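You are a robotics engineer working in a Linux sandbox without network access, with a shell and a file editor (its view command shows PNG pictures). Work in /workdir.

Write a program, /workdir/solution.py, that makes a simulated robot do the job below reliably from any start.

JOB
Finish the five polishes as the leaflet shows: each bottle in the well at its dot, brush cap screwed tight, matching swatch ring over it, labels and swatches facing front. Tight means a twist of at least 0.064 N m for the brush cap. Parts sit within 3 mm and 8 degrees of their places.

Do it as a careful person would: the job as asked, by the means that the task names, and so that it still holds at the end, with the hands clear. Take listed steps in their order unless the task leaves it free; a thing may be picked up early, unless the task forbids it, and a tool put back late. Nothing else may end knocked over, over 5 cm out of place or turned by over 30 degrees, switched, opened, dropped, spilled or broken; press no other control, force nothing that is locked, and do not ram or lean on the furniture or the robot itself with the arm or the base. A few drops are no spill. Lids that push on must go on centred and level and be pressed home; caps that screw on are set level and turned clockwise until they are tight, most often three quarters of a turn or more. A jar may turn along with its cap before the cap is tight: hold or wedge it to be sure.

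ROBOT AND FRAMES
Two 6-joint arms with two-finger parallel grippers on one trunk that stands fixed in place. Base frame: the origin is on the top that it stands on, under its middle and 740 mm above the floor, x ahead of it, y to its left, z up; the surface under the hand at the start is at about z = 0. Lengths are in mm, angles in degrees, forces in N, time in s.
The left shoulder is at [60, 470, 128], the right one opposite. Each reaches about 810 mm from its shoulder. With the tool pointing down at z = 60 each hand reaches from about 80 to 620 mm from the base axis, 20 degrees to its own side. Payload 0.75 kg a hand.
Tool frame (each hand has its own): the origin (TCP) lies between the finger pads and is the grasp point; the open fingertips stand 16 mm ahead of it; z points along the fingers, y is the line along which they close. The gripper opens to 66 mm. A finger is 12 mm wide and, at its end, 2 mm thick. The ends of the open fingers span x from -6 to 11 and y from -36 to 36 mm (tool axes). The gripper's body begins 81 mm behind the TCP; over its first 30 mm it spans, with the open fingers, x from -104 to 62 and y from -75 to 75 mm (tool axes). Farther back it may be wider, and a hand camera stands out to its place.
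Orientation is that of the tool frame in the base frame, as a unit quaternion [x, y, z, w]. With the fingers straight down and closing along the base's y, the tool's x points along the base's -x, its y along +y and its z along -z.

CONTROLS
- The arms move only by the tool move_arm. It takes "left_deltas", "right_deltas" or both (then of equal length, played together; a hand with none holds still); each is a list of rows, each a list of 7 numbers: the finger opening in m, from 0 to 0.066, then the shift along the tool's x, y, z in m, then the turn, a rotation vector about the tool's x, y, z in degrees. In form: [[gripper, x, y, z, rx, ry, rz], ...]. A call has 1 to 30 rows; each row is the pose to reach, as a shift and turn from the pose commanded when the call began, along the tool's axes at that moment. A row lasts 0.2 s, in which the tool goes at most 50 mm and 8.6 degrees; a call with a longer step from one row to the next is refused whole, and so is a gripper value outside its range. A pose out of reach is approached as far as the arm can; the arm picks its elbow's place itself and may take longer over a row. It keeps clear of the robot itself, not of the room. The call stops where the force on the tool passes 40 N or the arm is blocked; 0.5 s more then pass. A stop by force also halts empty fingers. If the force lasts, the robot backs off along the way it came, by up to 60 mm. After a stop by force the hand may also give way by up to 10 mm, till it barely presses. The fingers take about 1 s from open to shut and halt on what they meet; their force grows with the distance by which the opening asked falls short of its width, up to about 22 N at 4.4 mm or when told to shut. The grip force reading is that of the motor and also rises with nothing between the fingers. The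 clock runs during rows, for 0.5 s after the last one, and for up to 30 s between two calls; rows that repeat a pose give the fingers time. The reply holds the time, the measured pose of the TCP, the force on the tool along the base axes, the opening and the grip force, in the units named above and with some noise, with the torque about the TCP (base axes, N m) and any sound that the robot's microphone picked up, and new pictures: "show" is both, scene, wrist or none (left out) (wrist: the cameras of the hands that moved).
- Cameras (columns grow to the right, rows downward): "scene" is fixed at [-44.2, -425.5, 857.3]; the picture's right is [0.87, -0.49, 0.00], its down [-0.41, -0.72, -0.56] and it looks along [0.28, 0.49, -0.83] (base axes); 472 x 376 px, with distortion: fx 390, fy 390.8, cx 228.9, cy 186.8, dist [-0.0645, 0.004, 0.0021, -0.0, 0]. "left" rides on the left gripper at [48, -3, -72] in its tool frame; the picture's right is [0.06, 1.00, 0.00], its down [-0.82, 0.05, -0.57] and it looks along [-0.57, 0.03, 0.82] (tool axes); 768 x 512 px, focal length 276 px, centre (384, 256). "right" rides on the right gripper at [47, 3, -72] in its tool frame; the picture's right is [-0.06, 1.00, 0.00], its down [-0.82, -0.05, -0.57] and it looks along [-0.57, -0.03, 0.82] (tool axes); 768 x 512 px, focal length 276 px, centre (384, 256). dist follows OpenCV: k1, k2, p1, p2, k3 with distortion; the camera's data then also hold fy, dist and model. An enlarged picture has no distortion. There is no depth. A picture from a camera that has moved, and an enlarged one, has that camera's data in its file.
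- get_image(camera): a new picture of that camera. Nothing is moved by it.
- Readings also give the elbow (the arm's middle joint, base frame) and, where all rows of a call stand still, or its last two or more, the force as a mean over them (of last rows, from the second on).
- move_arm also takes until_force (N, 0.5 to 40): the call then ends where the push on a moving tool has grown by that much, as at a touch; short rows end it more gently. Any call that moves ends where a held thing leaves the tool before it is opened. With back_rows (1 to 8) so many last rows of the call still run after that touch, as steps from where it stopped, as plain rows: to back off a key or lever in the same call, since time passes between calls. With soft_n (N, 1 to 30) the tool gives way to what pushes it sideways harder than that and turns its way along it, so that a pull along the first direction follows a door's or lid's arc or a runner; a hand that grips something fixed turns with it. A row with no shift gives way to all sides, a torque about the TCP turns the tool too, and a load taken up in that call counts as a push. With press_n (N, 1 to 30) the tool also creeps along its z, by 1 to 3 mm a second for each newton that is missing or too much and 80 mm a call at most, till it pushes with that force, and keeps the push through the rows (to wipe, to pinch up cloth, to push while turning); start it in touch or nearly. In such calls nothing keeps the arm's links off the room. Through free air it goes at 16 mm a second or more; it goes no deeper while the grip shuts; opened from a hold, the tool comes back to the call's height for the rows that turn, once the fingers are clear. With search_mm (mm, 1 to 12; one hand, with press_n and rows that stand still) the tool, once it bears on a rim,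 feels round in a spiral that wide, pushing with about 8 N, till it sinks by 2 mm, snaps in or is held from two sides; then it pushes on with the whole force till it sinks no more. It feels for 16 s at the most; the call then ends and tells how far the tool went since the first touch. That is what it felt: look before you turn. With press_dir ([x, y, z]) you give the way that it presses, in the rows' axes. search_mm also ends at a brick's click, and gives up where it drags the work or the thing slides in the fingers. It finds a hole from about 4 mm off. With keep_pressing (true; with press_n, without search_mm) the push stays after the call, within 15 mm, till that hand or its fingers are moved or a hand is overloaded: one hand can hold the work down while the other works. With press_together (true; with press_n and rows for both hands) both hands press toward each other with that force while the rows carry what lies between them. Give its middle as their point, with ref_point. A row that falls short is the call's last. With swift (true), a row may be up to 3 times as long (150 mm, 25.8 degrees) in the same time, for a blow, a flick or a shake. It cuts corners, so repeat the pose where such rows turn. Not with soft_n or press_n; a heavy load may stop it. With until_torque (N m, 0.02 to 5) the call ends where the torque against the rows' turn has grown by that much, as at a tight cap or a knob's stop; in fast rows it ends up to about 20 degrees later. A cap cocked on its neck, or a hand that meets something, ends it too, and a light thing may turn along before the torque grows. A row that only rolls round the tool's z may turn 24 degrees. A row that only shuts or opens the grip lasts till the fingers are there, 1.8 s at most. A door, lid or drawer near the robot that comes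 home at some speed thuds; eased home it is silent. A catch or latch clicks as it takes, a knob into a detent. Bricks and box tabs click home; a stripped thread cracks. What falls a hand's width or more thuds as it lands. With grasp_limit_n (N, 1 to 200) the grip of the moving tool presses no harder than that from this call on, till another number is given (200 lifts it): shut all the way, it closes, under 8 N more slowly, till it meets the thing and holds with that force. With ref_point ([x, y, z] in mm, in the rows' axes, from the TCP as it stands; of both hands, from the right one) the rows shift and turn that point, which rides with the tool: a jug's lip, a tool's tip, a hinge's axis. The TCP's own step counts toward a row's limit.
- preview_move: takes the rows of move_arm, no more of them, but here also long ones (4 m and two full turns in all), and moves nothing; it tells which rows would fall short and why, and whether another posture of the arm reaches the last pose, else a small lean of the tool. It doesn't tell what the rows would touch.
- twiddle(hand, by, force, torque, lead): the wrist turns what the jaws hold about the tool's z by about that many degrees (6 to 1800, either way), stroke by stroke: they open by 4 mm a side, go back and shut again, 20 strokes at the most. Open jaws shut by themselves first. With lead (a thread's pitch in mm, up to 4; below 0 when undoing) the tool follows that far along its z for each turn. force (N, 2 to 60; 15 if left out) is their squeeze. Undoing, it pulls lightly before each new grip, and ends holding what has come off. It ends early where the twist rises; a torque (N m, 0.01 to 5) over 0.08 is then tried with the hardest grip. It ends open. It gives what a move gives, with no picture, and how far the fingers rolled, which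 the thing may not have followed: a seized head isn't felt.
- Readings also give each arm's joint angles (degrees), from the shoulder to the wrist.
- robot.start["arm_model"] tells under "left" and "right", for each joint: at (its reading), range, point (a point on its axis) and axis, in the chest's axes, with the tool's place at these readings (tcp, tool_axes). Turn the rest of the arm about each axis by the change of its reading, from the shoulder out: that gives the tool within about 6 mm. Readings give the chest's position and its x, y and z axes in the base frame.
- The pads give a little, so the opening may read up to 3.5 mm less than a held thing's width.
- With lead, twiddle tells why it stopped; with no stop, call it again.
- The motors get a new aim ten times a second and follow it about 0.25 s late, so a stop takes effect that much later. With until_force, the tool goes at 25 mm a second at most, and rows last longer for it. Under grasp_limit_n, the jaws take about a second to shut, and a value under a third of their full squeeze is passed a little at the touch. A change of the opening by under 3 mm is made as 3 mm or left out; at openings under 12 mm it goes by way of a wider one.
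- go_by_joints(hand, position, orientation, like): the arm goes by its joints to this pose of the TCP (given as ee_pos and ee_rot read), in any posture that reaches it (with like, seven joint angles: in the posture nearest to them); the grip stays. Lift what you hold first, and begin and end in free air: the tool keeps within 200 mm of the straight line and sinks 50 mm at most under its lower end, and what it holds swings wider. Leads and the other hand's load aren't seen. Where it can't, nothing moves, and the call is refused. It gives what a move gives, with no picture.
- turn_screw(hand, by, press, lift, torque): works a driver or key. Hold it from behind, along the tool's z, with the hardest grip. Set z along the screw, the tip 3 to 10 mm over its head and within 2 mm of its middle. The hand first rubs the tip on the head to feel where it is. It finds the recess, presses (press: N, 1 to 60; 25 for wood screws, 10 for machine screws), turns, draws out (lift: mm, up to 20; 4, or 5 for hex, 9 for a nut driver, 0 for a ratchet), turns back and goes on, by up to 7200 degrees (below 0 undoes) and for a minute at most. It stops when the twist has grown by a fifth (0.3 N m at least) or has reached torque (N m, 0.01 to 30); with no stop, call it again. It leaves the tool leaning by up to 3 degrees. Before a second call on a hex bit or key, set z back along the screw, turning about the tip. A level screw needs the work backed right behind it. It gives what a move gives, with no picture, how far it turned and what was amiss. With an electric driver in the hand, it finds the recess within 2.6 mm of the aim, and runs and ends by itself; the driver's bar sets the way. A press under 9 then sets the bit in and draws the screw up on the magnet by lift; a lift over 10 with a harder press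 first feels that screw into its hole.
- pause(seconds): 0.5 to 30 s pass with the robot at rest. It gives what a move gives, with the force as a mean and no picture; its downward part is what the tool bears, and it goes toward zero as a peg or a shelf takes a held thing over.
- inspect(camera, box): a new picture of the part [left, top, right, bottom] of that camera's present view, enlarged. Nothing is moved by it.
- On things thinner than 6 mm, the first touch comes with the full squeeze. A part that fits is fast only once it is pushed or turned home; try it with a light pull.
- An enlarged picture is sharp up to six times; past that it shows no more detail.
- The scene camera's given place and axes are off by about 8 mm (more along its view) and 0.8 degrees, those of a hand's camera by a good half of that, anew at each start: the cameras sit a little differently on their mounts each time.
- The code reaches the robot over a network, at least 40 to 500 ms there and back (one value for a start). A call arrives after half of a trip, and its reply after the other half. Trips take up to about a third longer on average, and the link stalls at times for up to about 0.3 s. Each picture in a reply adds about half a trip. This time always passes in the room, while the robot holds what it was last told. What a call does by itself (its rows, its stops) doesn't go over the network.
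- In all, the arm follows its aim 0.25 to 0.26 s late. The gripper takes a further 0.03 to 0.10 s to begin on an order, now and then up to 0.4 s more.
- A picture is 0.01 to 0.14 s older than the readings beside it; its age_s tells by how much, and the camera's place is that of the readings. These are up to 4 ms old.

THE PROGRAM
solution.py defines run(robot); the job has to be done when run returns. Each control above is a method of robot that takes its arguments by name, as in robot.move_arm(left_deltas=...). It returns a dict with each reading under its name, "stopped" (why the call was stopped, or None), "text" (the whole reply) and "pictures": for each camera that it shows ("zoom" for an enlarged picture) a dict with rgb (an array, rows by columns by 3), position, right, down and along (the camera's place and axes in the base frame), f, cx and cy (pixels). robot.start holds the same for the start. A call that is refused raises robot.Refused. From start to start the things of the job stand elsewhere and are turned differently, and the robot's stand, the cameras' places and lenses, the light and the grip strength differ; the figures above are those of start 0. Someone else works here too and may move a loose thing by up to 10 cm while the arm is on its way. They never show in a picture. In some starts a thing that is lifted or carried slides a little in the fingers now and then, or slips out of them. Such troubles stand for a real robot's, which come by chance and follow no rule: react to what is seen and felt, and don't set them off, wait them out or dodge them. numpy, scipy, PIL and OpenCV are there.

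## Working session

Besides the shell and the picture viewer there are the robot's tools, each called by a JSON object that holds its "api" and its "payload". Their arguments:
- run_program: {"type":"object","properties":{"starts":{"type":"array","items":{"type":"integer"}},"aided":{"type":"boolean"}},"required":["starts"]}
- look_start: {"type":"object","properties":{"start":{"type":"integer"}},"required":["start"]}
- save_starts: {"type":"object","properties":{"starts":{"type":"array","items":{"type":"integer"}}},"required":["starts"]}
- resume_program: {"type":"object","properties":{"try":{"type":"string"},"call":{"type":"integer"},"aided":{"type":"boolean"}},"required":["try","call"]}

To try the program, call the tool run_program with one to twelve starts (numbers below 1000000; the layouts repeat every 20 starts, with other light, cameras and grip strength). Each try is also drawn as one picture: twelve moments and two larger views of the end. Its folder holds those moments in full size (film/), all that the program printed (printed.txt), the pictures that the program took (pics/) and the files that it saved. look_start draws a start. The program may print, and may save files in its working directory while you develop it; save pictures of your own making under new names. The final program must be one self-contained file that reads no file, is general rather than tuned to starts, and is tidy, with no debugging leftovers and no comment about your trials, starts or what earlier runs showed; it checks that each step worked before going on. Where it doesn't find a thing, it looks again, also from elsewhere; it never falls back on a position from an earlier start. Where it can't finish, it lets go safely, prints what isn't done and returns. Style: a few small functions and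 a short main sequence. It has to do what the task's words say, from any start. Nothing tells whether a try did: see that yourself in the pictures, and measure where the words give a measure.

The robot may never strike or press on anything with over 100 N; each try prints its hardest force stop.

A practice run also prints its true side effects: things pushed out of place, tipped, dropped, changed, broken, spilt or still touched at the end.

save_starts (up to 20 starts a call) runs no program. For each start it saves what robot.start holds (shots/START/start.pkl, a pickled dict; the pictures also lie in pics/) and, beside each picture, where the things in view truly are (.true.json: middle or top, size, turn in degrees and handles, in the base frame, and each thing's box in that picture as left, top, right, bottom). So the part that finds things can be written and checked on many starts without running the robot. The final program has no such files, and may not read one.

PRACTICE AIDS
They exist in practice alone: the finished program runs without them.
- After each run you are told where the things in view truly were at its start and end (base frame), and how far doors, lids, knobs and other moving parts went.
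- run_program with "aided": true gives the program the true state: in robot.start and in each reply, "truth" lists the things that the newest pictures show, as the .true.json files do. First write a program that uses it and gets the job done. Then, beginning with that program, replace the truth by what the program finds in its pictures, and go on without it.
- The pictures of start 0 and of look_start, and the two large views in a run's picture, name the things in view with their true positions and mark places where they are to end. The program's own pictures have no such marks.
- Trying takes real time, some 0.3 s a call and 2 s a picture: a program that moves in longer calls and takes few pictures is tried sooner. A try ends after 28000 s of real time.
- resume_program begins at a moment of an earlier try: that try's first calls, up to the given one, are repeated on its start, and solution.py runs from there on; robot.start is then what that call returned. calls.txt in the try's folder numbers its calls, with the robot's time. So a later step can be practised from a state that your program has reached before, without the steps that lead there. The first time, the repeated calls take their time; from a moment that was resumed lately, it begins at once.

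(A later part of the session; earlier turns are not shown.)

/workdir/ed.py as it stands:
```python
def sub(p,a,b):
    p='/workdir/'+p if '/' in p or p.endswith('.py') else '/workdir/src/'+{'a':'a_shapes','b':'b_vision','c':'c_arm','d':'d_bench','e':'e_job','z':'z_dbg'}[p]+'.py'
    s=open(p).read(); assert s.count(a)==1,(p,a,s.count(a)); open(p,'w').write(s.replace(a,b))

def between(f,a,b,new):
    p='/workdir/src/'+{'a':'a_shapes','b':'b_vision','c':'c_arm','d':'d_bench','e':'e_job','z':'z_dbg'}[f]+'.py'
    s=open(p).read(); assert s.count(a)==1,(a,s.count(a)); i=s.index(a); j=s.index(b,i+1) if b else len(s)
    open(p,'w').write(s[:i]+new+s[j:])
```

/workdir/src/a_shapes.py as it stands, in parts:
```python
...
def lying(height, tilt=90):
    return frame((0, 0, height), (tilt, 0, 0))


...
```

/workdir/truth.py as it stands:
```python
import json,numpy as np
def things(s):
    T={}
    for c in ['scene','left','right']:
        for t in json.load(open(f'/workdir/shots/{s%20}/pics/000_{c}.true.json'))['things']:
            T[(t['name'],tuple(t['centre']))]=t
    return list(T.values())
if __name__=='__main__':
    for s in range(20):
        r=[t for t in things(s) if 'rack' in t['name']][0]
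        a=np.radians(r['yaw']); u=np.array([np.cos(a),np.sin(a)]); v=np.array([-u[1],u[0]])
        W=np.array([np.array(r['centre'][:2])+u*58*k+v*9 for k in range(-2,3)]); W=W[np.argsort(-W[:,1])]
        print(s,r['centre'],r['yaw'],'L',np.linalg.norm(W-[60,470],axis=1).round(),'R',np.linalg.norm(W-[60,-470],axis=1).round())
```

```bash
cd /workdir && cat src/d_bench.py
```

```text
# ---------------------------------------------------------------- the bench and what stands on it

SURE = .6
LUCK = np.random.default_rng(0)


class Part:
    """A bottle, cap or ring. Its pose is None while it is still to be found."""

    def __init__(self, shape, colour, near):
        self.shape, self.colour, self.pose, self.near = shape, colour, None, near
        self.astray, self.front_known = False, shape.name != "bottle"

    def __str__(self):
        return f"{self.colour} {self.shape.name}"

    @property
    def middle(self):
        return put(self.pose, (0, 0, self.shape.height / 2))

    @property
    def lies(self):
        return tilt_of(self.pose) > 45

    @property
    def opening(self):
        return self.shape.width + (8 if self.lies and self.shape is Cap else 12)

    def lose(self, near):
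        self.pose, self.near, self.astray, self.front_known = None, near[:2], True, self.shape.name != "bottle"

    def holds(self):
        shape = self.shape
        if not self.lies:
            return [grasp(shape, turn, lean, shape.pad) for lean in shape.leans for turn in shape.turns]
        holds = [grasp(shape, turn, lean, (3, 0, 8)) for lean in shape.lying_leans for turn in (0, 90, 180, 270)]
        return [hold for hold in holds if tilt_of(self.pose @ hold @ DOWN) < 55 and abs((self.pose @ hold)[2, 1]) < .4]

    def tool(self, hold):
        """Where the tool goes to take the part. Beside a lying part the fingers stay above the ground."""
        tool = self.pose @ hold
        sunk = self.middle[2] - self.shape.width / 2 - put(tool, Fingers.bulk(self.opening))[:, 2].min()
        return tool @ frame((0, 0, max(sunk, 0) / tool[2, 2])) if self.lies else tool

    def approach(self, arm, hold, boxes):
        """The easiest way to get the fingers round the part, as (cost, tool). Round a cap they may roll off a wall."""
        may_roll = self.lies and self.shape is Cap and tilt_of(self.pose @ hold @ DOWN) < 15
        tools = [self.tool(spin(roll) @ hold) for roll in ((0, 12, -12, 23, -23) if may_roll else [0])]
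        tools = [frame(4 * overhang(tool)) @ tool for tool in tools]
        load = put(inv(hold), self.shape.corners)
        squeeze = 14 if may_roll else 3
        return min(((strain(arm, tool, self.opening, boxes, load, squeeze), tool) for tool in tools), key=cost_of)


class Polish:
    def __init__(self, index, colour):
        self.index, self.colour, self.fault = index, colour, None
        self.bottle, self.cap, self.ring = Part(Bottle, colour, (280, 310)), None, Part(Ring, colour, (280, -280))


def box(pose, corners):
    low, high = np.min(corners, axis=0), np.max(corners, axis=0)
    return inv(pose @ frame((low + high) / 2)), (high - low) / 2


def cost_of(way):
    return way[0]


def overhang(tool):
    """The level way from the higher finger to the lower one, times the sine of the hand's roll."""
    return -tool[:3, 1] * (1, 1, 0) * tool[2, 1]


def grasp(shape, turn, lean, pad):
    """The tool's pose in the frame of the part that it holds. It leans toward the side of its camera."""
    tool = spin(turn) @ DOWN @ frame(turn=(0, -lean, 0)) @ frame(np.negative(pad))
    return raised(tool, shape.tips - put(tool, Fingers.corners(0)[1:3])[:, 2].min())


def strain(arm, tool, opening, boxes, load, squeeze=3):
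    """What speaks against the hand's going there: tight joints, little room and a lean. Infinite if it can't."""
    leeway = arm.leeway(tool)
    leeway = leeway if leeway < 0 else min(leeway, arm.leeway(arm.aloft(tool, load)))
    if leeway < 0 or tilt_of(tool @ DOWN) > 70:
        return np.inf
    bulk = Fingers.bulk(opening)
    points = put(tool, bulk)
    room = (abs(points @ boxes[0][:, :3, :3].transpose(0, 2, 1) + boxes[0][:, None, :3, 3]) - boxes[1]).max(2).min()
    room = min(room, points[bulk[:, 2] < -40, 2].min() - BOARD)
    return np.inf if room < -squeeze else max(0, 14 - leeway) + 3 * max(0, 7 - room) + .2 * tilt_of(tool @ DOWN)


def easiest_end(arm, shape, start, hold, goals, boxes):
    """Of the goals, given as (cost, pose), the one that is easiest to take a held part to."""
    load = put(inv(hold), shape.corners)
    ends = [(cost + strain(arm, goal @ hold, shape.width + 8, boxes, load) + arm.doubt * LUCK.random()
             + abs(arm.joints(goal @ hold)[5] - arm.joints(start)[5]) / 90, goal) for cost, goal in goals]
    for cost, goal in sorted(ends, key=cost_of)[:3]:
        if cost < np.inf and arm.journey(start, goal @ hold, load) is not None:
            return cost, goal
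    return np.inf, None


class Bench:
    """What is known of the table, and the ways to look at it."""

    def __init__(self, robot):
        self.rack, self.fixtures = None, []
        self.left, self.right = self.arms = Arm(robot, "left", self.headroom), Arm(robot, "right", self.headroom)
        self.left.other, self.right.other = self.right, self.left
        self.polishes = [Polish(index, colour) for index, colour in enumerate(Rack.colours)]
        self.bottles = [polish.bottle for polish in self.polishes]
        self.rings = [polish.ring for polish in self.polishes]
        self.caps = [Part(Cap, "gold", (280, -280)) for _ in self.polishes]
        self.parts = self.bottles + self.caps + self.rings

    def well(self, polish, height=0):
        return self.rack @ frame(Rack.wells[polish.index] + (0, 0, height))

    def resting(self):
        return [part for part in self.parts if part.pose is not None and part not in (self.left.held, self.right.held)]

    def headroom(self):
        tops = [part.pose[2, 3] + part.shape.corners[:, 2].max() for part in self.resting()]
        return max([60, *tops]) + 13

    def obstacles(self, apart_from=None):
        """Boxes round the camera pole, the arms' stands and everything seen."""
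        boxes = [box(np.eye(4), [(-55, -55, 0), (55, 55, 900)]), *self.fixtures]
        boxes += [box(frame(arm.chain.shoulder), [(-60, -60, -130), (60, 60, 60)]) for arm in self.arms]
        if self.rack is not None:
            boxes.append(box(self.rack, [Rack.half * (-1, -1, 0), Rack.half]))
        boxes += [box(part.pose, solid) for part in self.resting() if part is not apart_from for solid in part.shape.solids]
        return np.array([into for into, _ in boxes]), np.array([[half] for _, half in boxes])

    def plan(self, part, goals):
        """The easiest grasp that takes the part to one of the goals, as (cost, arm, hold)."""
        boxes, best = self.obstacles(part), (np.inf, None, None)
        picks = [(part.approach(arm, hold, boxes)[0] + arm.doubt * LUCK.random(), arm, hold)
                 for arm in self.arms for hold in part.holds()]
        for cost, arm, hold in sorted(picks, key=cost_of):
            if cost + (0 if part.lies else .2 * tilt_of(hold @ DOWN)) + 1 < best[0]:
                cost += easiest_end(arm, part.shape, part.tool(hold), hold, goals, boxes)[0]
                best = min(best, (cost, arm, hold), key=cost_of)
        return best

    def free_places(self, part, tilt):
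        """Poses in which the part, tilted by so much, has the table to itself; the nearest come first."""
        intos, halves = self.obstacles(part)
        stance = lying(0, tilt) @ frame(-part.shape.corners.mean(0))
        stance = raised(stance, -put(stance, part.shape.corners)[:, 2].min())
        spots = sorted(grid((150, 190), (0, -70, 70, -150, 150), [0]), key=lambda spot: norm(spot - part.middle))
        return [frame(spot, (0, 0, yaw)) @ stance for spot in spots for yaw in range(0, 360, 45 if tilt else 90)
                if (abs(intos @ (*spot, 1))[:, :3] - halves[:, 0]).max(1).min() > 38]

    def stages(self, part, goals):
        """The goals; then places to stand the part on the way there; then places to lay it on the way to those."""
        yield goals if part.front_known else []
        for tilt in {"bottle": (0, 90), "cap": (90,), "ring": (0,)}[part.shape.name]:
            there, places = copy.copy(part), []
            for there.pose in self.free_places(part, tilt)[:40]:
                places.append((min(self.plan(there, goals)[0], 200) + abs(there.pose[1, 3]) / 15, there.pose))
            yield places
            goals = places

    def park(self, arm):
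        rest = frame((250, 400 * arm.sign, 210)) @ DOWN
        if norm((arm.pose - rest)[:3, 3]) > 30:
            arm.travel(rest)

    def go(self, arm, tool):
        """Takes the arm there, once the other one is out of its way."""
        other = arm.other
        if other.pose[1, 3] * other.sign < 290 or norm((other.pose - tool)[:2, 3]) < 280:
            self.park(other)
        arm.travel(arm.within_reach(tool))

    def look_at(self, arm, point, height, yaws=(0, 45, -45, 90, -90), lean=0):
        """A view of the point from above, with the first of these yaws that the hand has room for; or None."""
        arm.opening = arm.opening if arm.held else Fingers.open
        for yaw in yaws:
            tool = frame(point, (0, 0, yaw)) @ DOWN @ frame(turn=(0, -lean, 0)) @ frame((0, 0, -height))
            tool = arm.within_reach(arm.aloft(tool, arm.load))
            if strain(arm, tool, Fingers.open, self.obstacles(), arm.load) < 25 and arm.journey(arm.pose, tool, arm.load):
                self.go(arm, tool)
                return arm.look()
        return None

    def look_at_front(self, polish):
        """A close view of the polish, if possible from the side of the dots."""
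        well = level(self.well(polish))
        arm = min(self.arms, key=lambda arm: norm(arm.chain.shoulder - well[:3, 3]))
        for yaw in (0, 25, -25, 50, -50, 90, -90, 180):
            side = well @ spin(90 + yaw)
            if self.look_at(arm, put(side, (-25, 0, 0)), 120, [yaw_of(side)]):
                return arm.look(put(well, (0, 0, Bottle.neck)), 2.5)
        raise Trouble("the hand can't get a view of the polish")

    def unhidden(self, view, part=None):
        """The view less the known parts, or less those that are nearer than this part."""
        def distance(other):
            return norm(put(other.pose, (0, 0, other.shape.height)) - view.camera[:3, 3])

        others = [other for other in self.parts if other.pose is not None and other is not part
                  and (part is None or distance(other) < distance(part))]
        return view.without(put(other.pose, solid) for other in others for solid in other.shape.solids
                            if view.scale(other.middle) < view.focal / 30)

    def see(self, view, part, reach=5, poses=()):
        """Updates the part's pose from the view. Tells whether it is still about where it was.

        A cap's colour counts for less under a swatch, which it mirrors.
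        """
        in_rack = (abs(put(inv(self.rack), part.pose[:3, 3])) < Rack.half + 40).all() and not part.lies
        under_swatch = any(arm.held in self.rings for arm in self.arms)
        paint = view.paint(part.colour, 25 * under_swatch if part.shape is Cap else 12)
        pose, fit = track(self.unhidden(view, part), part.shape, paint, [part.pose, *poses], reach,
                          LOOSE if in_rack else STANDING, Rack.half[2] + 1 if in_rack else -np.inf, .3)
        DBG.note('see', part, fit, offset(part.pose, pose))  #DBG
        part.pose = pose if fit > .45 else part.pose
        return fit > .45

    def see_label(self, view, bottle):
        """Turns the bottle's pose so that its front is the face that shows the label, if one does."""
        for turn in () if bottle.lies else (0, 90, 180, 270):
            if label_share(self.unhidden(view, bottle), bottle.pose @ spin(turn)) > .55:
                bottle.pose, bottle.front_known = bottle.pose @ spin(turn), True
                return

    def see_rack(self, view):
        """Updates the rack's pose from the view. Tells whether it is still about where it was."""
        view = self.unhidden(view)
        pose = match(view, Rack, [self.rack @ spin(a) for a in span(2, 1)], grid(span(7, .7), span(7, .7), [0]))
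        pose, fit = refine(view, Rack, pose, (3, 3, 2, .5, .5, 2), least=.13)
        DBG.fit(view, Rack, pose, fit, -9)  #DBG
        DBG.note('see rack', fit, offset(self.rack, pose))  #DBG
        if fit > .5:
            self.move_rack(pose)
        return fit > .5

    def move_rack(self, pose):
        """Enters the rack's new pose. The parts that it holds go with it."""
        for part in self.resting():
            if (abs(put(inv(self.rack), part.pose[:3, 3]))[:2] < Rack.half[:2]).all():
                part.pose = level(pose) @ inv(level(self.rack)) @ part.pose
        self.rack = pose

    def search_rack(self, arm):
        """Looks over the middle of the table. Gives (joints, view, rack's pose)."""
        for y, x in grid((60, 150, 0), (280, 350, 210)):
            view = self.look_at(arm, (x, y * arm.sign, 0), 260)
            rack, fit = spot_rack(self.unhidden(view)) if view else (None, 0)
            if fit > SURE:
                return arm.q, view, rack
        raise Trouble("the rack is nowhere to be seen")

    def calibrate(self, arm):
        """Looks at the rack from several sides, which tells where hand and camera truly are."""
        sightings = [self.search_rack(arm)]
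        rack = sightings[0][2]
        near_end = min(put(rack, [(-45, 0, 0), (45, 0, 0)]), key=lambda point: -point[1] * arm.sign) * (1, 1, 0)
        for height, yaw, lean in ((150, 0, 0), (125, -55, 0), (140, 50, 0), (130, 0, 20), (180, -25, 10), (180, 25, 0)):
            view = self.look_at(arm, near_end + (12, 0, 0), height, [yaw * arm.sign], lean)
            if view:
                pose, fit = spot_rack(view)
                sightings.append((arm.q, view, pose if fit > .75 else None))
            if sum(pose is not None for _, _, pose in sightings) == 5:
                break
        rack = arm.calibrate(sightings)
        if self.rack is None or norm(offset(self.rack, rack) / (45, 45, 45, 6, 6, 6)) > 1:
            self.rack = rack
        arm.stand = self.rack @ inv(rack) @ arm.stand
        DBG.note('calibrated', arm.side, len(sightings), arm.errors, (arm.mount - arm.given_mount)[:3, 3], offset(np.eye(4), arm.stand), rack[:2, 3], yaw_of(rack))  #DBG

    def search(self, parts):
        """Looks over the table till these parts are found, beginning where they are most likely to be."""
        missing = [part for part in parts if part.pose is None]
        if not missing:
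            return
        near = np.add(missing[0].near, (-20, 0)) + LUCK.uniform(-3, 3, 2) * self.left.doubt
        others = sorted(grid((160, 260, 360), span(420, 140)), key=lambda point: norm(point - near))
        for x, y in [near, *others]:
            arm = self.left if y > 0 else self.right
            view = self.look_at(arm, (x, y, 0), 200)
            if view:
                self.note_parts(view, missing)
                for part in [part for part in missing if part.pose is None and (part.astray or part.shape is Cap)][:1]:
                    self.note_stray(arm, view, part)
            if all(part.pose is not None for part in parts):
                break
        for part in missing:
            part.astray = part.pose is None
        DBG.parts(parts)  #DBG

    def note_parts(self, view, parts):
        """Enters those of the missing parts that the view shows as they rest as a rule, and the labels that it shows."""
        for part in parts:
            if part.pose is None and not part.astray:
                pose, fit = spot(self.unhidden(view), part.shape, part.colour, [part.shape.stance], STANDING, 10)
                DBG.note('spot', part, fit, pose is not None and pose[:3, 3])  #DBG
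                part.pose = pose if fit > SURE else None
        for part in parts:
            if part.pose is not None and not part.front_known and self.see(view, part, 4):
                self.see_label(view, part)

    def spot_stray(self, view, part, guess=None):
        """The part's pose and fit, however it lies. A guess from another view stands unless it is clearly beaten."""
        view = self.unhidden(view)
        pose, fit = spot(view, part.shape, part.colour, part.shape.fallen, FALLEN, 2)
        if guess is not None:
            again = track(view, part.shape, view.paint(part.colour), [guess], 6, FALLEN)
            pose, fit = again if again[1] > fit - .07 else (pose, fit)
        DBG.note('stray', part, view.zoom, fit, pose is not None and (pose[:3, 3].round(), round(tilt_of(pose)), round(bearing(pose[:3, 2]))))  #DBG
        return pose, fit

    def note_stray(self, arm, view, part):
        """Looks for the part among the patches of its colour, then at the likeliest from near by, along its length."""
        points = patches(self.unhidden(view), view.paint(part.colour), 25, part.shape.width)
        points = sorted(points, key=lambda point: norm(point[:2] - part.near))[:3]
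        pose, fit = max([self.spot_stray(arm.look(point, 4), part) for point in points], key=fit_of, default=(None, 0))
        if fit < .38:
            return
        middle = put(pose, (0, 0, part.shape.height / 2))
        along = (bearing(pose[:3, 2]) + 90) % 180 - 90 if tilt_of(pose) > 45 else 0
        if self.look_at(arm, middle * (1, 1, 0), 130, (along, along - 180, 0, 45, -45)):
            pose, fit = self.spot_stray(arm.look(middle, 2.5), part, pose)
            part.pose = pose if fit > (.5 if part.shape is Cap else .58) else None
        if part.pose is not None and part.astray:
            view = arm.look()
            for other in self.resting():
                if other is not part and norm(other.middle - part.middle) < 60:
                    self.see(view, other, 8)

    def note_leaflet(self):
        """Looks for the leaflet behind the rack, which the hands have to keep clear of."""
        for x, y in grid((310, 260), (25, 100, -50)):
            view = self.look_at(self.left, (x, self.rack[1, 3] + y, 0), 260)
            pose, fit = spot_leaflet(view, self.rack) if view else (None, 0)
            DBG.note('leaflet', fit, view and pose[:3, 3])  #DBG
            if fit > .7:
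                self.fixtures.append(box(pose, Leaflet.corners))
                return

    def note_holder(self):
        """The block that the caps stand in runs along their row, and may go on for one more hole at either end."""
        row = sorted((cap.pose[:3, 3] * (1, 1, 0) for cap in self.caps if cap.pose is not None and not cap.lies),
                     key=lambda point: point[1])
        if len(row) > 1:
            along = frame(row[0], (0, 0, bearing(row[-1] - row[0])))
            self.fixtures.append(box(along, [(-66, -14.5, 0), (norm(row[-1] - row[0]) + 66, 14.5, HOLDER)]))

    def read_label(self, bottle):
        """Looks at the bottle's faces in turn till one shows the label."""
        arm = self.left if bottle.pose[1, 3] > 0 else self.right
        for yaw in sorted(yaw_of(bottle.pose) % 90 + np.arange(-180, 180, 90), key=lambda yaw: -abs(yaw)):
            if bottle.front_known or bottle.lies:
                return
            point = put(frame(bottle.pose[:3, 3], (0, 0, yaw)), (-25, 0, 0))
            view = self.look_at(arm, point, 115, (yaw, yaw + 30, yaw - 30))
            if view:
                self.note_parts(view, [other for other in self.bottles if other.pose is not None])
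```

```bash
cd /workdir && cat src/b_vision.py; cat /tmp/s7.py
```

```text
# ---------------------------------------------------------------- vision

# Hue, its tolerance, and least saturation.
PAINTS = {"red": (359, 7, .6), "yellow": (49, 10, .5), "teal": (178, 20, .35), "purple": (274, 20, .35),
          "pink": (333, 19, .25), "gold": (33, 15, .42)}
# Slack of a fit: shifts along and turns about the part's own axes.
STANDING, SEATED, LOOSE = (3, 3, 3, .5, .5, 4), (1, 1, .5, 1, 1, 3), (3, 3, 3, 3, 3, 4)
FALLEN, FLAT = (8, 8, 8, 8, 8, 8), (8, .3, 8, .1, 8, .1)


class View:
    """A picture with the pose of its camera. It keeps track of which of its pixels have a clear sight."""

    def __init__(self, picture, camera, zoom=1):
        self.rgb, self.zoom = picture["rgb"], zoom
        self.image = cv2.GaussianBlur(self.rgb.astype("f4"), (0, 0), .7)
        self.camera, self.focal = camera, picture["f"]
        self.centre = np.array([picture["cx"], picture["cy"]], float)
        self.hsv = cv2.cvtColor(self.image / 255, cv2.COLOR_RGB2HSV)
        self.clear = np.zeros(self.image.shape[:2], "f4")
        self.clear[3:-3, 3:-3] = 1
        coarse = cv2.GaussianBlur(self.rgb.astype("f4"), (0, 0), .7 * zoom)
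        dx, dy = (cv2.Sobel(coarse, -1, *order) * zoom / 8 for order in ((1, 0), (0, 1)))
        slopes = np.dstack([(dx * dx - dy * dy).sum(2), 2 * (dx * dy).sum(2)])
        self.grain = cv2.GaussianBlur(slopes / ((dx * dx + dy * dy).sum(2)[..., None] + 20), (0, 0), zoom)

    def pixels(self, points):
        seen = (points - self.camera[:3, 3]) @ self.camera[:3, :3]
        return seen[..., :2] / np.maximum(seen[..., 2:], 1) * self.focal + self.centre

    def at_height(self, pixels, z):
        rays = (pixels - self.centre) / self.focal @ self.camera[:3, :2].T + self.camera[:3, 2]
        return self.camera[:3, 3] + rays * (z - self.camera[2, 3]) / np.minimum(rays[..., 2:], -1e-3)

    def scale(self, point):
        """Pixels per mm at that point."""
        return self.focal / max((point - self.camera[:3, 3]) @ self.camera[:3, 2], 1)

    def eye(self, pose):
        return put(inv(pose), self.camera[:3, 3])

    def without(self, solids):
        """The view less what these convex bodies cover."""
        view = copy.copy(self)
        view.clear = self.clear.copy()
        for corners in solids:
            hull = cv2.convexHull(np.clip(self.pixels(corners), -9000, 9000).astype("i4"))
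            cv2.fillConvexPoly(view.clear, hull, 0)
            cv2.polylines(view.clear, [hull], True, 0, int(2 + 3 * self.zoom))
        return view

    def paint(self, colour, leeway=0):
        hue, saturation, value = cv2.split(self.hsv)
        if colour == "white":
            return ((saturation < np.where(abs(hue - 30) < 13, .42, .2)) & (value > .3)).astype("f4")
        aim, tolerance, least = PAINTS[colour]
        near = abs((hue - aim + 180) % 360 - 180) < tolerance + leeway
        return (near & (saturation > least) & (value > .08)).astype("f4")

    def trace(self, pose, edges):
        """Where the edges fall in the picture, and their normals there."""
        spots = self.pixels(put(pose, edges[:, :3]))
        along = self.pixels(put(pose, edges[:, :3] + .1 * edges[:, 3:])) - spots
        return spots, along[:, ::-1] * (1, -1) / (norm(along, axis=1)[:, None] + 1e-9)


def sample(image, spots):
    spots = np.clip(spots, -9, 9999).astype("f4")
    found = cv2.remap(image, spots.reshape(-1, *spots.shape[-2:]), None, cv2.INTER_LINEAR)
    return found.reshape(spots.shape[:-1] + image.shape[2:])


def visible_edges(view, shape, pose, floor):
    edges = shape.edges(view.eye(pose))
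    return edges[put(pose, edges[:, :3])[:, 2] > floor]


def match(view, shape, poses, shifts, paint=None, floor=-np.inf, least=.6):
    """Of all these poses, each shifted in all these ways, the one whose edges and colour suit the picture best."""
    best, best_pose = -1, poses[0]
    for pose in poses:
        edges = visible_edges(view, shape, pose, floor)
        x, y = view.trace(pose, edges)[1].T
        spots = view.pixels(put(pose, edges[:, :3]) + shifts[:, None])
        clear = sample(view.clear, spots)
        scores = ((sample(view.grain, spots) * np.c_[x * x - y * y, 2 * x * y]).sum(2) * clear).sum(1)
        scores /= np.maximum(clear.sum(1), min(least * len(edges), 45))
        if paint is not None:
            scores += .3 * sample(paint, view.pixels(put(pose, shape.painted) + shifts[:, None])).mean(1)
        if scores.max() > best:
            best, best_pose = scores.max(), frame(shifts[scores.argmax()]) @ pose
    return best_pose


def nearest_edges(view, spots, normals, reach):
    """How far along each normal the picture has an edge, and whether it has one."""
    steps = span(reach + 1, .5)
    colours = sample(view.image, spots[:, None] + steps[:, None] * normals[:, None])
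    slope = norm(colours[:, 2:] - colours[:, :-2], axis=2)
    before, here, after = slope[:, :-2], slope[:, 1:-1], slope[:, 2:]
    peaks = np.where((here >= before) & (here > after) & (here > 4), np.sqrt(here), 0)
    pick = np.arange(len(spots)), (peaks * np.exp(-(steps[2:-2] / reach) ** 2)).argmax(1)
    fine = (after - before)[pick] / np.maximum(2 * (2 * here - before - after)[pick], 1e-6)
    return steps[2:-2][pick[1]] + .5 * np.clip(fine, -.5, .5), peaks[pick] > 0


def refine(view, shape, pose, slack, floor=-np.inf, start=4, least=.6, axes=None):
    """Fits the pose to edges up to start pixels away, within the slack (shift and turn in its own or the given axes).

    Gives the pose and the share of its edges that the picture bears out; less if under the least share is in sight.
    """
    first, turned = pose, np.kron(np.eye(2), np.eye(3) if axes is None else axes[:3, :3].T @ pose[:3, :3])
    stiffness = turned.T / np.square(slack) @ turned
    for reach in np.geomspace(start * view.zoom, 1.25 + .25 * view.zoom, int(start + view.zoom)):
        edges = visible_edges(view, shape, pose, floor)
        spots, normals = view.trace(pose, edges)
        clear = sample(view.clear, spots) > .5
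        misses, found = nearest_edges(view, spots, normals, reach)
        into_camera = inv(view.camera) @ pose
        seen = put(into_camera, edges[:, :3])
        pull = np.c_[normals, -(normals * (spots - view.centre)).sum(1) / view.focal] * view.focal
        pull = pull / np.maximum(seen[:, 2:], 1) @ into_camera[:3, :3]
        slopes = np.c_[pull, np.radians(np.cross(edges[:, :3], pull))]
        step, gone = np.zeros(6), offset(first, pose)
        for _ in range(4):
            weighted = slopes.T * (clear * found / (1 + (2 * (misses - slopes @ step) / reach) ** 2) ** 2)
            step = np.linalg.solve(weighted @ slopes + stiffness, weighted @ misses - stiffness @ gone)
        pose = pose @ frame(step[:3], step[3:])
    borne_out = clear & found & (abs(misses - slopes @ step) < .55 + .25 * view.zoom)
    return pose, borne_out.sum() / max(clear.sum(), least * len(edges), 1)


def patches(view, paint, z, apart):
    """The middles of the patches of a paint on the table, as points at height z; the broadest come first."""
    ground = view.at_height(np.dstack(np.indices(paint.shape)[::-1]), z)
    near = norm((ground - view.camera[:3, 3])[..., :2], axis=2) < 1.6 * (view.camera[2, 3] - z)
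    paint = paint * view.clear * near * (ground[..., 0] < 540) * (abs(ground[..., 1]) < 590)
    depth, points = cv2.GaussianBlur(cv2.distanceTransform(paint.astype("u1"), cv2.DIST_L2, 3), (0, 0), 1), []
    for _ in range(25):
        _, deepest, _, pixel = cv2.minMaxLoc(depth)
        point = ground[pixel[::-1]]
        if deepest < 1:
            break
        cv2.circle(depth, pixel, int(max(apart * view.scale(point), 1.5 * deepest + 3)), 0, -1)
        if deepest > view.scale(point):
            points.append(point)
    return points


def painted_share(view, shape, pose, paint):
    spots = view.pixels(put(pose, shape.painted))
    clear = sample(view.clear, spots)
    return (sample(paint, spots) * clear).sum() / max(clear.sum(), len(spots) / 4)


def face_swatch(view, pose, paint):
    """The ring's pose turned to suit its swatch, if that is in sight."""
    if sample(view.clear, view.trace(pose, Swatch.edges(view.eye(pose)))[0]).mean() < .35:
        return pose
    pose = match(view, Swatch, [pose @ spin(angle) for angle in span(39, 1.5)], np.zeros((1, 3)), 3 * paint)
    return refine(view, Swatch, pose, (.01, .01, .5, .01, .01, 2), start=1.5)[0]


def track(view, shape, paint, poses, reach, slack=STANDING, floor=-np.inf, least=.6):
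    """The part's pose within reach of one of these, and how well it fits (0 to 1)."""
    shape, tilt = seen_as(shape, poses[0]), tilt_of(poses[0])
    paint = np.maximum(paint, view.paint("gold")) if shape is CappedBottle else paint
    flat = shape is LyingCap and abs(tilt - 90) < 3
    slack = FLAT if flat else np.maximum(slack, LOOSE) if tilt > 4 else slack
    step = max(2.5 * view.zoom / view.scale(poses[0][:3, 3]), reach / 14)
    ray = view.camera[:3, 3] - put(poses[0], shape.middle)
    heights = span(5, step) if ray[2] < .62 * norm(ray) and not flat else [0]
    pose = match(view, shape, poses, grid(span(reach, step), span(reach, step), heights), paint, floor)
    pose, fit = refine(view, shape, pose, slack, floor, least=least)
    if shape is Ring:
        pose, fit = refine(view, shape, face_swatch(view, pose, paint), (*slack[:5], .5), floor, 2, least)
    if shape is LyingCap:
        poses = [turned(pose, put(pose, shape.middle), yaw) for yaw in span(9, 1.5)]
        pose = match(view, shape, poses, grid(span(2.5, .5), span(2.5, .5), [0]), 4 * view.paint("gold", 8), floor)
        pose, fit = refine(view, shape, pose, slack, floor, 2, least)
        pose, fit = pose @ spin(-np.degrees(np.arctan2(pose[2, 0], pose[2, 1]))), fit * (1 if flat else .85)
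    DBG.fit(view, shape, pose, fit, floor)  #DBG
    return pose, fit * min(1, painted_share(view, shape, pose, paint) / .6)


def fit_of(hit):
    return hit[1]


def spot(view, shape, colour, stances, slack, count):
    """The pose and fit of the part that suits best, in one of these stances, one of so many patches of its colour."""
    paint, found = view.paint(colour), []
    for stance in stances:
        middle = put(stance, seen_as(shape, stance).middle)
        yaw_sets = [shape.yaws] if tilt_of(stance) < 1 else np.arange(0, 360, 10).reshape(4, -1)
        for point in patches(view, paint, middle[2], .8 * shape.width)[:count]:
            for yaws in yaw_sets:
                poses = [frame(point, (0, 0, yaw)) @ frame(-middle) @ stance for yaw in yaws]
                found.append(track(view, shape, paint, poses, 8 if shape is Ring else 18, slack))
    return max((hit for hit in found if put(hit[0], shape.corners)[:, 2].min() > -8), key=fit_of, default=(None, 0))


def spot_rack(view):
    """The rack's pose from its row of dots, and how well it fits. The view's camera may be well off."""
    blobs = [patches(view, view.paint(colour), Rack.half[2], 10)[:6] for colour in Rack.colours]
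    rows = []
    for i, j in [(i, j) for i in range(5) for j in range(i + 1, 5)]:
        for a, b in [(a, b) for a in blobs[i] for b in blobs[j] if 46 < norm(b - a) / (j - i) < 70]:
            expected = [a + (b - a) * (k - i) / (j - i) for k in range(5)]
            row = {k: p for k in range(5) for p in blobs[k] if norm(p - expected[k]) < 7}
            if len(row) >= 3 and not any(str(row) == str(other) for other in rows):
                rows.append(row)
    fits = [fit_dots(view, row) for row in sorted(rows, key=len, reverse=True)[:4]]
    return max(fits, key=fit_of, default=(None, 0))


def fit_dots(view, row):
    dots, points = Rack.dots[list(row)], np.array(list(row.values()))
    along = spin(bearing(points[-1] - points[0]))
    guess = frame((points - put(along, dots)).mean(0)) @ along
    slack = np.array([30, 30, 12, 3, 3, 10])
    step = least_squares(lambda s: np.r_[(view.pixels(put(guess @ frame(s[:3], s[3:]), dots))
                                          - view.pixels(points)).ravel(), s / slack], np.zeros(6)).x
    return refine(view, Rack, guess @ frame(step[:3], step[3:]), slack, start=6)


def spot_leaflet(view, rack):
    """The leaflet's pose, somewhere behind the rack, and how well it fits."""
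    poses = [frame((rack[0, 3] + 135, rack[1, 3] + 25, 0), (0, 0, yaw)) @ Leaflet.lean for yaw in span(12, 1.5)]
    pose = match(view, Leaflet, poses, grid(span(75, 3), span(84, 3), [0]), view.paint("white"), least=.4)
    return refine(view, Leaflet, pose, (3, 3, 3, .5, .5, 2), start=3, least=.3)


def spot_fingers(views, mount):
    """The open fingers' pose in the frame that the mount is given in. They are what stays dark in all views."""
    brightest = np.max([view.rgb for view in views], axis=0)
    lens = {"f": views[0].focal, "cx": views[0].centre[0], "cy": views[0].centre[1]}
    dark = np.where(brightest.max(2, keepdims=True) < .55 * np.median(brightest[:200].max(2)), 0, [200] * 3)
    shifts = grid(span(14, 1), span(12, 1), span(18, 1.5))
    pose = match(View({"rgb": dark, **lens}, mount), Fingers, [np.eye(4)], shifts)
    return refine(View({"rgb": brightest, **lens}, mount), Fingers, pose, (5, 5, 5, .3, .3, .3))[0]


def rim_over_shoulder(view, cap, colour):
    """How high the cap's rim is over the bottle's shoulder: the way down the near side of the neck to the paint."""
    depths = np.arange(36, 3.5, -.25)
    points = put(frame(cap[:3, 3], (0, 0, bearing((view.camera - cap)[:3, 3]))), grid([6.1], (-1.5, 0, 1.5), -depths))
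    painted = np.cumsum(sample(view.paint(colour), view.pixels(points)).reshape(3, -1).mean(0) - .5)
    return depths[(painted - np.minimum.accumulate(painted)).argmax()]


def label_share(view, pose):
    """How white the bottle's front is where the label belongs; 0 if the view doesn't show that face."""
    eye = view.eye(pose) - Label.middle
    spots = view.pixels(put(pose, Label.painted))
    if -eye[1] < .2 * norm(eye) or sample(view.clear, spots).mean() < .8:
        return 0
    return sample(view.paint("white"), spots).mean()


def spot_label(view, well):
    """The pose of the bottle in this well by its label alone, and how well that fits."""
    pose, fit = track(view, Label, view.paint("white"), [well @ spin(turn) for turn in span(4, 4)], 3, SEATED)
    return pose, min(fit, label_share(view, pose))
exec(open('/workdir/rv.py').read())
# the tipped capped bottles: how well do the stances find them?
ims=[]
for run,k,views in (('029_start402',1,(125,128,133,141,151,157,163,177)),('029_start398',2,(213,214,215,217)),('029_start398',4,(164,165,168))):
    for i in views:
        b,arm=bench_at(run,i); V,v=view(run,i); p=b.bottles[k]; p.shape=CappedBottle; p.pose=None
        t=time.time(); pose,fit=b.spot_stray(V,p)
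        if pose is None: continue
        print(run,i,v['zoom'],round(fit,2),pose[:3,3].round(),round(tilt_of(pose)),round(bearing(pose[:3,2])),round(time.time()-t,1))
        ims.append(cv2.resize(draw(b.unhidden(V),[(CappedBottle,pose)],(put(pose,(0,0,30)),60)),(320,320)))
ims+=[ims[0]*0]*(-len(ims)%4)
cv2.imwrite('/tmp/a.png',np.vstack([np.hstack(ims[i:i+4]) for i in range(0,len(ims),4)]))
```

```bash
cd /workdir && cat src/c_arm.py src/z_dbg.py build.sh tr.sh
```

```text
# ---------------------------------------------------------------- arms

DOWN = frame(turn=(0, 180, 0))
WIDE_OPEN = Fingers.bulk(Fingers.open)


class Trouble(Exception):
    """A step has not gone as it should."""


def camera_of(picture):
    pose = frame(picture["position"])
    pose[:3, :3] = Rotation.from_matrix(np.c_[picture["right"], picture["down"], picture["along"]]).as_matrix()
    return pose


class Chain:
    """An arm's links. Joints: swing, upper arm from the vertical, elbow, forearm roll, wrist bend, tool roll."""
    low, high = np.array([-150, -60, 15, -150, 14, -168]), np.array([150, 79, 149, 150, 121, 168])

    def __init__(self, start, side):
        model = start["arm_model"][side]
        shoulder, elbow, wrist = np.array(model["point"])[[1, 3, 5]]
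        self.shoulder = shoulder + start["chest position"]
        self.upper, self.fore, self.hand = norm(np.diff([shoulder, elbow, wrist, model["tcp"]], axis=0), axis=1)

    def pose(self, q):
        return (frame(self.shoulder, (0, 0, q[0])) @ frame(turn=(0, q[1], 0)) @ frame((0, 0, self.upper), (0, q[2], 0))
                @ frame((0, 0, self.fore), (0, 0, q[3])) @ frame(turn=(0, q[4], 0))
                @ frame((0, 0, self.hand), (0, 0, q[5])))

    def joints(self, pose):
        x, y, z = put(pose, (0, 0, -self.hand)) - self.shoulder
        cosine = (x * x + y * y + z * z - self.upper ** 2 - self.fore ** 2) / (2 * self.upper * self.fore)
        bend = np.arccos(np.clip(cosine, -1, 1))
        lean = np.arctan2(np.hypot(x, y), z) - np.arctan2(self.fore * np.sin(bend), self.upper + self.fore * np.cos(bend))
        arm = np.degrees([np.arctan2(y, x), lean, bend])
        m = (spin(arm[0]) @ frame(turn=(0, arm[1] + arm[2], 0)))[:3, :3].T @ pose[:3, :3]
        return np.r_[arm, np.degrees([np.arctan2(m[1, 2], m[0, 2]), np.arccos(np.clip(m[2, 2], -1, 1)),
                                      np.arctan2(m[2, 1], -m[2, 0])])]

    def play(self, q):
        """How far each joint sags below its aim, and the dead band that friction adds either way."""
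        x, y, _ = self.pose(q)[:3, 3] - self.shoulder
        out = np.hypot(x, y) / 500
        return np.array([0, -.95 * out, -.75 * out, 0, 0, 0]), np.array([.11, .8 * out, .42, .19, .26, .1])


class Arm:
    """One arm with its camera. Its poses are true ones: the errors found by calibrate are taken out."""

    def __init__(self, robot, side, headroom):
        self.robot, self.side, self.sign, self.headroom = robot, side, 1 if side == "left" else -1, headroom
        self.chain = Chain(robot.start, side)
        self.errors, self.stand = np.zeros(6), np.eye(4)
        self.opening, self.held, self.hold, self.doubt = Fingers.open, None, None, 0
        self.read(robot.start)
        aim = self.chain.pose(self.q + self.chain.play(self.q)[0])
        self.aim = self.chain.joints(frame(aim[:3, 3], 5 * np.round(turn_of(aim @ DOWN) / 5)) @ DOWN)
        self.trim, self.adrift, self.other = np.zeros((2, 6)), True, None
        picture = robot.start["pictures"][side]
        self.given_mount = self.mount = inv(self.chain.pose(self.q)) @ camera_of(picture)
        self.lens = View(picture, np.eye(4))

    def read(self, reply):
        pose = frame(reply[self.side + "_ee_pos"])
        pose[:3, :3] = Rotation.from_quat(reply[self.side + "_ee_rot"]).as_matrix()
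        self.q, self.gap, self.reply = self.chain.joints(pose), reply[self.side + "_finger_gap"], reply

    @property
    def pose(self):
        return self.posed(self.q)

    @property
    def carried(self):
        """The pose of the part in the fingers."""
        return self.pose @ inv(self.hold)

    @property
    def load(self):
        return put(inv(self.hold), self.held.shape.corners) if self.held else np.zeros((0, 3))

    def posed(self, q):
        return self.stand @ self.chain.pose(q + self.errors)

    def joints(self, pose):
        return self.chain.joints(inv(self.stand) @ pose) - self.errors

    def leeway(self, pose):
        """Degrees left to the nearest joint limit; below 0 the pose is out of reach."""
        q = self.joints(pose)
        return min((q - Chain.low).min(), (Chain.high - q).min())

    def within_reach(self, pose):
        """The pose, its tool leaning toward the shoulder by as much as the arm needs to get there."""
        x, y, _ = pose[:3, 3] - self.chain.shoulder
        for lean in range(60):
            leaning = frame(pose[:3, 3], lean * np.array([y, -x, 0]) / np.hypot(x, y)) @ frame(-pose[:3, 3]) @ pose
            if self.joints(leaning)[2] >= Chain.low[2]:
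                return leaning
        return pose

    def aloft(self, pose, load):
        """The pose raised till hand and load pass over everything on the table."""
        return raised(pose, max(0, self.headroom() - put(pose, np.vstack([WIDE_OPEN, load]))[:, 2].min()))

    def upright(self, pose, load):
        """The pose with the tool pointing down and its roll at the middle of its range, drawn in if it is far out."""
        outward = (pose[:3, 3] - self.chain.shoulder) * (1, 1, 0)
        spot = pose[:3, 3] - outward * max(0, 1 - 450 / norm(outward))
        return self.within_reach(self.aloft(frame(spot, (0, 0, bearing(outward))) @ DOWN, load))

    def route(self, a, b, step=30):
        """Poses along the straight way from a to b, turning whichever way the wrist allows; None if neither does."""
        turn = b @ inv(a)
        yaw, shift = yaw_of(turn), b[:3, 3] - a[:3, 3]
        lean = turn_of(spin(-yaw) @ turn)
        for yaw in (yaw, yaw - np.copysign(360, yaw)):
            count = int(max(norm(shift) / step, np.hypot(yaw, norm(lean)) / 6.5)) + 1
            poses = [frame(a[:3, 3] + t * shift, (0, 0, t * yaw)) @ frame(turn=t * lean) @ frame(-a[:3, 3]) @ a
                     for t in np.arange(count + 1) / count]
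            jumps = abs(np.diff([self.joints(pose) for pose in poses], axis=0)).max()
            if jumps < 30 and min(map(self.leeway, poses[1:])) > min(self.leeway(a), 0) - 6:
                return poses[1:]
        return None

    def journey(self, a, b, load):
        """Poses that lead up from a, across and down to b; None if there is no such way."""
        start, end = (self.within_reach(self.aloft(pose, load)) for pose in (a, b))
        for via in ([], [start], [end], [start, end]):
            stops = [a, start, *(self.upright(pose, load) for pose in via), end, b]
            legs = [self.route(p, q) for p, q in zip(stops, stops[1:]) if abs(offset(p, q)).max() > .01]
            if None not in legs:
                return sum(legs, [])
        return None

    def anchor(self):
        """Commands the aim outright, in free air. At the start and after a stop it is known only roughly."""
        pose = self.chain.pose(self.aim)
        with suppress(self.robot.Refused):
            before = self.q  #DBG
            self.read(self.robot.go_by_joints(hand=self.side, position=pose[:3, 3].tolist(),
                                              orientation=Rotation.from_matrix(pose[:3, :3]).as_quat().tolist(),
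                                              like=list(self.reply[self.side + "_joint angles"])))
            self.trim, self.adrift = np.zeros((2, 6)), bool(self.reply["stopped"])
            DBG.note('anchored', self.side, self.q - before, self.aim - self.q, self.reply['stopped'])  #DBG

    def travel(self, goal):
        if self.adrift:
            self.anchor()
        poses = self.journey(self.pose, goal, self.load)
        if poses is None:
            raise Trouble(f"the {self.side} arm finds no way to {goal[:3, 3].round()}")
        self.follow(poses)

    def shift(self, goal, step=30, touching=False):
        """Straight to the goal."""
        self.follow(self.route(self.pose, goal, step) or [], touching)

    def follow(self, poses, touching=False):
        """Takes the tool through the poses, aiming past each by the joints' sag and friction.

        What the joints still lack at the end of a free move trims the next moves in that direction.
        """
        for first in range(0, len(poses), 24):
            before, q, lag, aims, rising = self.q, self.q, self.aim - self.q, [], np.zeros(6, int)
            for pose in poses[first:first + 24]:
                goal = self.joints(pose)
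                sag, band = self.chain.play(goal)
                rising = np.where(abs(goal - q) > .02, goal > q, rising)
                needed = sag + band * (2 * rising - 1) + self.trim[rising, range(6)]
                q, lag = goal, lag + np.clip(abs(goal - q) / .12, 0, 1) * (needed - lag)
                aims.append(q + lag)
            aim = self.aim  #DBG
            self.send(aims)
            DBG.move(self, before, aim, aims, q, touching)  #DBG
            if self.reply["stopped"]:
                raise Trouble(self.reply["stopped"])
            if not touching:
                lack = (q - self.q) * (abs(q - before) > .1)
                self.trim[rising, range(6)] += .45 * np.clip(lack, -.5, .5)
                self.trim = np.clip(self.trim + .4 * np.clip(lack - np.clip(lack, -.5, .5), -1, 1), -2, 2)
                self.adrift |= abs(self.trim.mean(0)).max() > 1.3

    def send(self, aims):
        start, steps = self.chain.pose(self.aim), [np.zeros(6)]
        for aim in aims:
            step = offset(start, self.chain.pose(aim))
            count = int(max(norm((step - steps[-1]).reshape(2, 3), axis=1) / (49, 8.4))) + 1
            steps.extend(np.linspace(steps[-1], step, count + 1)[1:])
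        self.play_rows(steps[1:], aims[-1])

    def play_rows(self, steps, aim, **options):
        """Plays steps that lead to this aim. A stop leaves both arms aiming at about where they stand."""
        rows = [[self.opening / 1000, *(float(x) / 1000 for x in step[:3]), *map(float, step[3:])] for step in steps]
        self.read(self.robot.move_arm(**{self.side + "_deltas": rows}, **options))
        self.aim = aim
        if self.reply["stopped"] or "out of reach" in self.reply["text"]:
            self.aim = self.q + self.chain.play(self.q)[0]
            self.adrift = self.other.adrift = True

    def relax(self):
        """Aims each joint at where it stands, the shoulder a little lower, lest the hand creep up as it works."""
        sag, band = self.chain.play(self.q)
        self.send([self.q + sag + self.trim.mean(0) + band * (0, .4, 0, 0, 0, 0)])

    def settle(self, goal, within, point=(0, 0, 0)):
        """Moves to the goal, a few times if need be, till that point of the tool is this close to its place."""
        for attempt in range(5):
            miss = put(goal, point) - put(self.pose, point)
            if norm(miss[:2]) < within and abs(miss[2]) < 2.5 * within and norm(offset(goal, self.pose)[3:]) < within:
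                break
            self.shift(goal, 8)
        DBG.note('settle', attempt, put(goal, point) - put(self.pose, point))  #DBG

    def steer(self, point, target):
        """The turns of the shoulder and of the wrist that take this point of the tool to the target."""
        def miss(turns):
            return np.r_[put(self.posed(self.q + (0, turns[0], 0, *turns[1:], 0)), point) - target, .2 * turns[1:]]

        turns = least_squares(miss, np.zeros(3)).x
        return np.array([0, turns[0], 0, 0, 0, 0]), np.array([0, 0, 0, *turns[1:], 0])

    def line_up(self, point, target):
        """Turns the wrist till the shoulder alone can take that point of the tool to the target.

        The big joints move in jerks, so that only one of them at a time keeps to a fine line.
        """
        for attempt in range(4):
            shoulder, wrist = self.steer(point, target)
            if norm((put(self.posed(self.q + shoulder), point) - target)[:2]) < .35:
                break
            self.follow([self.posed(self.q + wrist)])
        DBG.note('lined up', attempt, (put(self.posed(self.q + self.steer(point, target)[0]), point) - target)[:2], 'over', (put(self.pose, point) - target)[2])  #DBG

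    def nod(self, rise):
        """Raises or lowers the tool by the shoulder alone."""
        shoulder = self.steer((0, 0, 0), raised(self.pose, rise)[:3, 3])[0]
        self.follow([self.posed(self.q + shoulder * share) for share in (.4, .7, 1)], touching=rise < 0)

    def roll(self, angle, step, **options):
        """Turns the last joint alone. Gives the twist against a clockwise turn, in N m."""
        turn, count = np.array([0, 0, 0, 0, 0, angle]), int(abs(angle) / step) + 1
        self.play_rows([turn * (k + 1) / count for k in range(count)], self.aim + turn, **options)
        return self.reply[self.side + "_torque"][2]

    def grip(self, opening, force=200):
        self.opening = opening
        self.play_rows(np.zeros((2, 6)), self.aim, grasp_limit_n=force)

    def look(self, at=None, zoom=1):
        """A view from the hand's camera. Given points, it is enlarged round them, up to this zoom."""
        if at is None:
            picture = self.robot.get_image(camera=self.side)["pictures"][self.side]
        else:
            size = np.array(self.lens.rgb.shape[1::-1])
            pixels = self.lens.pixels(put(inv(self.pose @ self.mount), np.atleast_2d(at)))
            zoom = np.clip(min(size / (np.ptp(pixels, axis=0) + 30)), 1.1, zoom)
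            half = size / zoom / 2
            middle = np.clip((pixels.min(0) + pixels.max(0)) / 2, half, size - half)
            box = [int(edge) for edge in (*(middle - half), *(middle + half))]
            picture = self.robot.inspect(camera=self.side, box=box)["pictures"]["zoom"]
        self.q = self.chain.joints(camera_of(picture) @ inv(self.given_mount))
        view = View(picture, self.pose @ self.mount, zoom)
        view = view.without(put(self.pose, Fingers.shadow(self.gap) * (1, side, 1)) for side in (1, -1))
        DBG.view(self, view, picture)  #DBG
        return view

    def calibrate(self, sightings):
        """Finds the camera's true mount and the joints' errors from (joints, view, rack's pose) sightings.

        Gives the rack's pose.
        """
        self.mount = inv(spot_fingers([view for _, view, _ in sightings], self.given_mount)) @ self.given_mount
        seen = [(q, inv(view.camera) @ rack) for q, view, rack in sightings if rack is not None]
        rack = on_table(self.chain.pose(seen[0][0]) @ self.mount @ seen[0][1])
        slack = np.r_[1, 1, 1, 3, 3, 3, 40, 40, 3, .5, .5, 10, .4, .4, .8, .2, .2, .2]

        def misfit(x):
            mount, place = self.mount @ frame(x[12:15], x[15:]), rack @ frame(x[6:9], x[9:12])
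            misses = [offset(self.chain.pose(q + x[:6]) @ mount, place @ inv(in_view)) for q, in_view in seen]
            return np.r_[(np.array(misses) / (.5, .5, .5, .15, .15, .15)).ravel(), x / slack]

        x = least_squares(misfit, np.zeros(18), loss="soft_l1", f_scale=2).x
        DBG.note('misfit', np.sqrt((misfit(x)[:-18].reshape(-1, 6) ** 2).mean(1)))  #DBG
        self.errors, place = x[:6], rack @ frame(x[6:9], x[9:12])
        self.stand, self.mount = on_table(place) @ inv(place), self.mount @ frame(x[12:15], x[15:])
        return on_table(place)


import pickle, time, traceback
np.set_printoptions(precision=2, suppress=True, linewidth=200)
class DBG:
    f = open('log.txt', 'w'); views = []; moves = []; last = None; im = None; bench = None; t = 0; calls = 0; pecks = 0; sounds = []
    troubles = 0
    def note(*a):
        if a[0] == '=====' and DBG.troubles > 12: raise RuntimeError('enough troubles')
        DBG.troubles += a[0] == 'TROUBLE'
        print('%4.0f c%d v%d' % (DBG.t, DBG.calls, len(DBG.views) - 1), *[('%.2f' % x if isinstance(x, (float, np.floating)) else x) for x in a], file=DBG.f, flush=True)
    def parts(ps):
        for p in ps: DBG.note(' ', p, None if p.pose is None else (p.pose[:3, 3].round(), round(yaw_of(p.pose)), round(tilt_of(p.pose)), p.front_known))
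    def move(arm, before, aim, aims, q, touching):
        DBG.moves.append(dict(side=arm.side, before=before, aim=aim, aims=np.array(aims[-2:]), n=len(aims), goal=q, q=arm.q, touching=touching, t=DBG.t, stopped=arm.reply['stopped'], load=arm.held is not None, F=arm.reply[arm.side + '_force'], trim=arm.trim.copy()))
        if arm.reply['stopped']: DBG.note('STOPPED', arm.side, arm.reply['stopped'])
    def flush():
        if DBG.last is not None: cv2.imwrite('v%03d.jpg' % (len(DBG.views) - 1), DBG.im, [cv2.IMWRITE_JPEG_QUALITY, 85])
    def view(arm, view, picture):
        DBG.flush(); DBG.last = view.rgb; DBG.im = view.rgb[..., ::-1].copy(); b = DBG.bench
        DBG.views.append(dict(side=arm.side, camera=view.camera, tool=arm.pose, gap=arm.gap, call=DBG.calls, q=arm.q, zoom=view.zoom, lens={k: picture[k] for k in ('f', 'cx', 'cy')}, hold=arm.hold,
            held=arm.held and b.parts.index(arm.held), rack=b.rack, parts=[None if p.pose is None else p.pose.copy() for p in b.parts]))
    def fit(view, shape, pose, fit, floor):
        if view.rgb is not DBG.last or fit < .3: return
        uv = view.trace(pose, visible_edges(view, shape, pose, floor))[0]
        for u in uv[(sample(view.clear, uv) > .5)]: cv2.circle(DBG.im, tuple(int(a * 8) for a in u), 7, (0, 255, 0) if fit > .55 else (255, 128, 0), -1, cv2.LINE_AA, 3)
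    def peek(arm):
        q = arm.q; arm.look(arm.pose[:3, 3], 1.5); arm.q = q
class Counted:
    def __init__(s, r): s.r = r; s.start = r.start; s.Refused = r.Refused
    def __getattr__(s, n):
        def call(**k):
            out = getattr(s.r, n)(**k); DBG.calls += 1; DBG.t = out.get('t', DBG.t)
            for l in out.get('text', '').split('\n'):
                if any(w in l for w in ('sound', 'heard', 'thud', 'crack', 'click', 'out of reach', 'short')): DBG.note('TEXT', l[:160])
            return out
        return call
_run = run
def run(robot):
    try: _run(Counted(robot))
    except Exception: DBG.note(traceback.format_exc()); print(traceback.format_exc()[-600:])
    DBG.flush(); DBG.note('FINISHED cpu', time.process_time()); pickle.dump(dict(views=DBG.views, moves=DBG.moves), open('log.pkl', 'wb'))
#!/bin/bash
cd /workdir
if [ "$1" = final ]; then cat src/[a-e]_*.py | grep -v '#DBG' > solution.py; else cat src/[a-e]_*.py src/z_dbg.py > solution.py; fi
python3 -m py_compile solution.py
#!/bin/bash
# first troubles per step
for d in runs/$1_start*; do echo "== ${d##*start}"; grep -E "=====|TROUBLE" $d/log.txt | awk '/=====/{s=$5" "$6; next} {t=$0; sub(/^.*TROUBLE /,"",t); t=substr(t,1,60); k=s": "t; if(!(k in n)){o[++m]=k; f[k]=$1" "$3}; n[k]++} END{for(i=1;i<=m;i++) print "  "f[o[i]], o[i], "x"n[o[i]]}' | head -${2:-7}; done
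```

```bash
cd /workdir && python3 - <<'E'
from ed import sub
sub('a', "lying(18, 32), lying(20, 40)]", "lying(18, 32), lying(20, 40), lying(21, 50),\n              lying(23, 60)]")
E
./build.sh && timeout 550 python3 /tmp/s7.py
```

```text
029_start402 125 4.0 0.9 [366.  -8.  24.] 60 178 1.5
029_start402 128 2.5 0.85 [366.  -8.  23.] 59 178 2.0
029_start402 133 2.5 0.81 [366.  -8.  19.] 55 178 2.1
029_start402 141 2.5 0.85 [366.  -8.  23.] 59 178 2.1
029_start402 151 2.5 0.85 [365.  -8.  23.] 59 178 2.3
029_start402 157 2.5 0.84 [365.  -7.  23.] 59 178 2.3
029_start402 163 2.5 0.8 [365.  -8.  22.] 58 177 2.2
029_start402 177 2.5 0.74 [366.  -8.  21.] 53 178 2.9
029_start398 213 4.0 0.78 [303.  66.  19.] 39 -100 1.8
029_start398 214 4.0 0.79 [303.  65.  20.] 38 -101 1.8
029_start398 215 4.0 0.78 [303.  66.  19.] 39 -100 1.7
029_start398 217 2.5 0.74 [303.  65.  18.] 39 -101 2.6
029_start398 164 4.0 0.76 [299. -57.  25.] 64 171 1.8
029_start398 165 4.0 0.61 [299. -57.  25.] 65 171 1.8
029_start398 168 2.5 0.69 [298. -58.  23.] 63 171 2.3
```

```bash
cd /workdir && mkdir -p /tmp/fk && timeout 570 python3 fake.py 0 2>&1 | tail -15
```

```text
things 15
Traceback (most recent call last):
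  File "<string>", line 1856, in run
  File "<string>", line 1810, in run
  File "<string>", line 1782, in work_through
  File "<string>", line 1767, in attempt
  File "<string>", line 1825, in note
RuntimeError: enough troubles

0 sim 2235 wall 128 calls 1385
```

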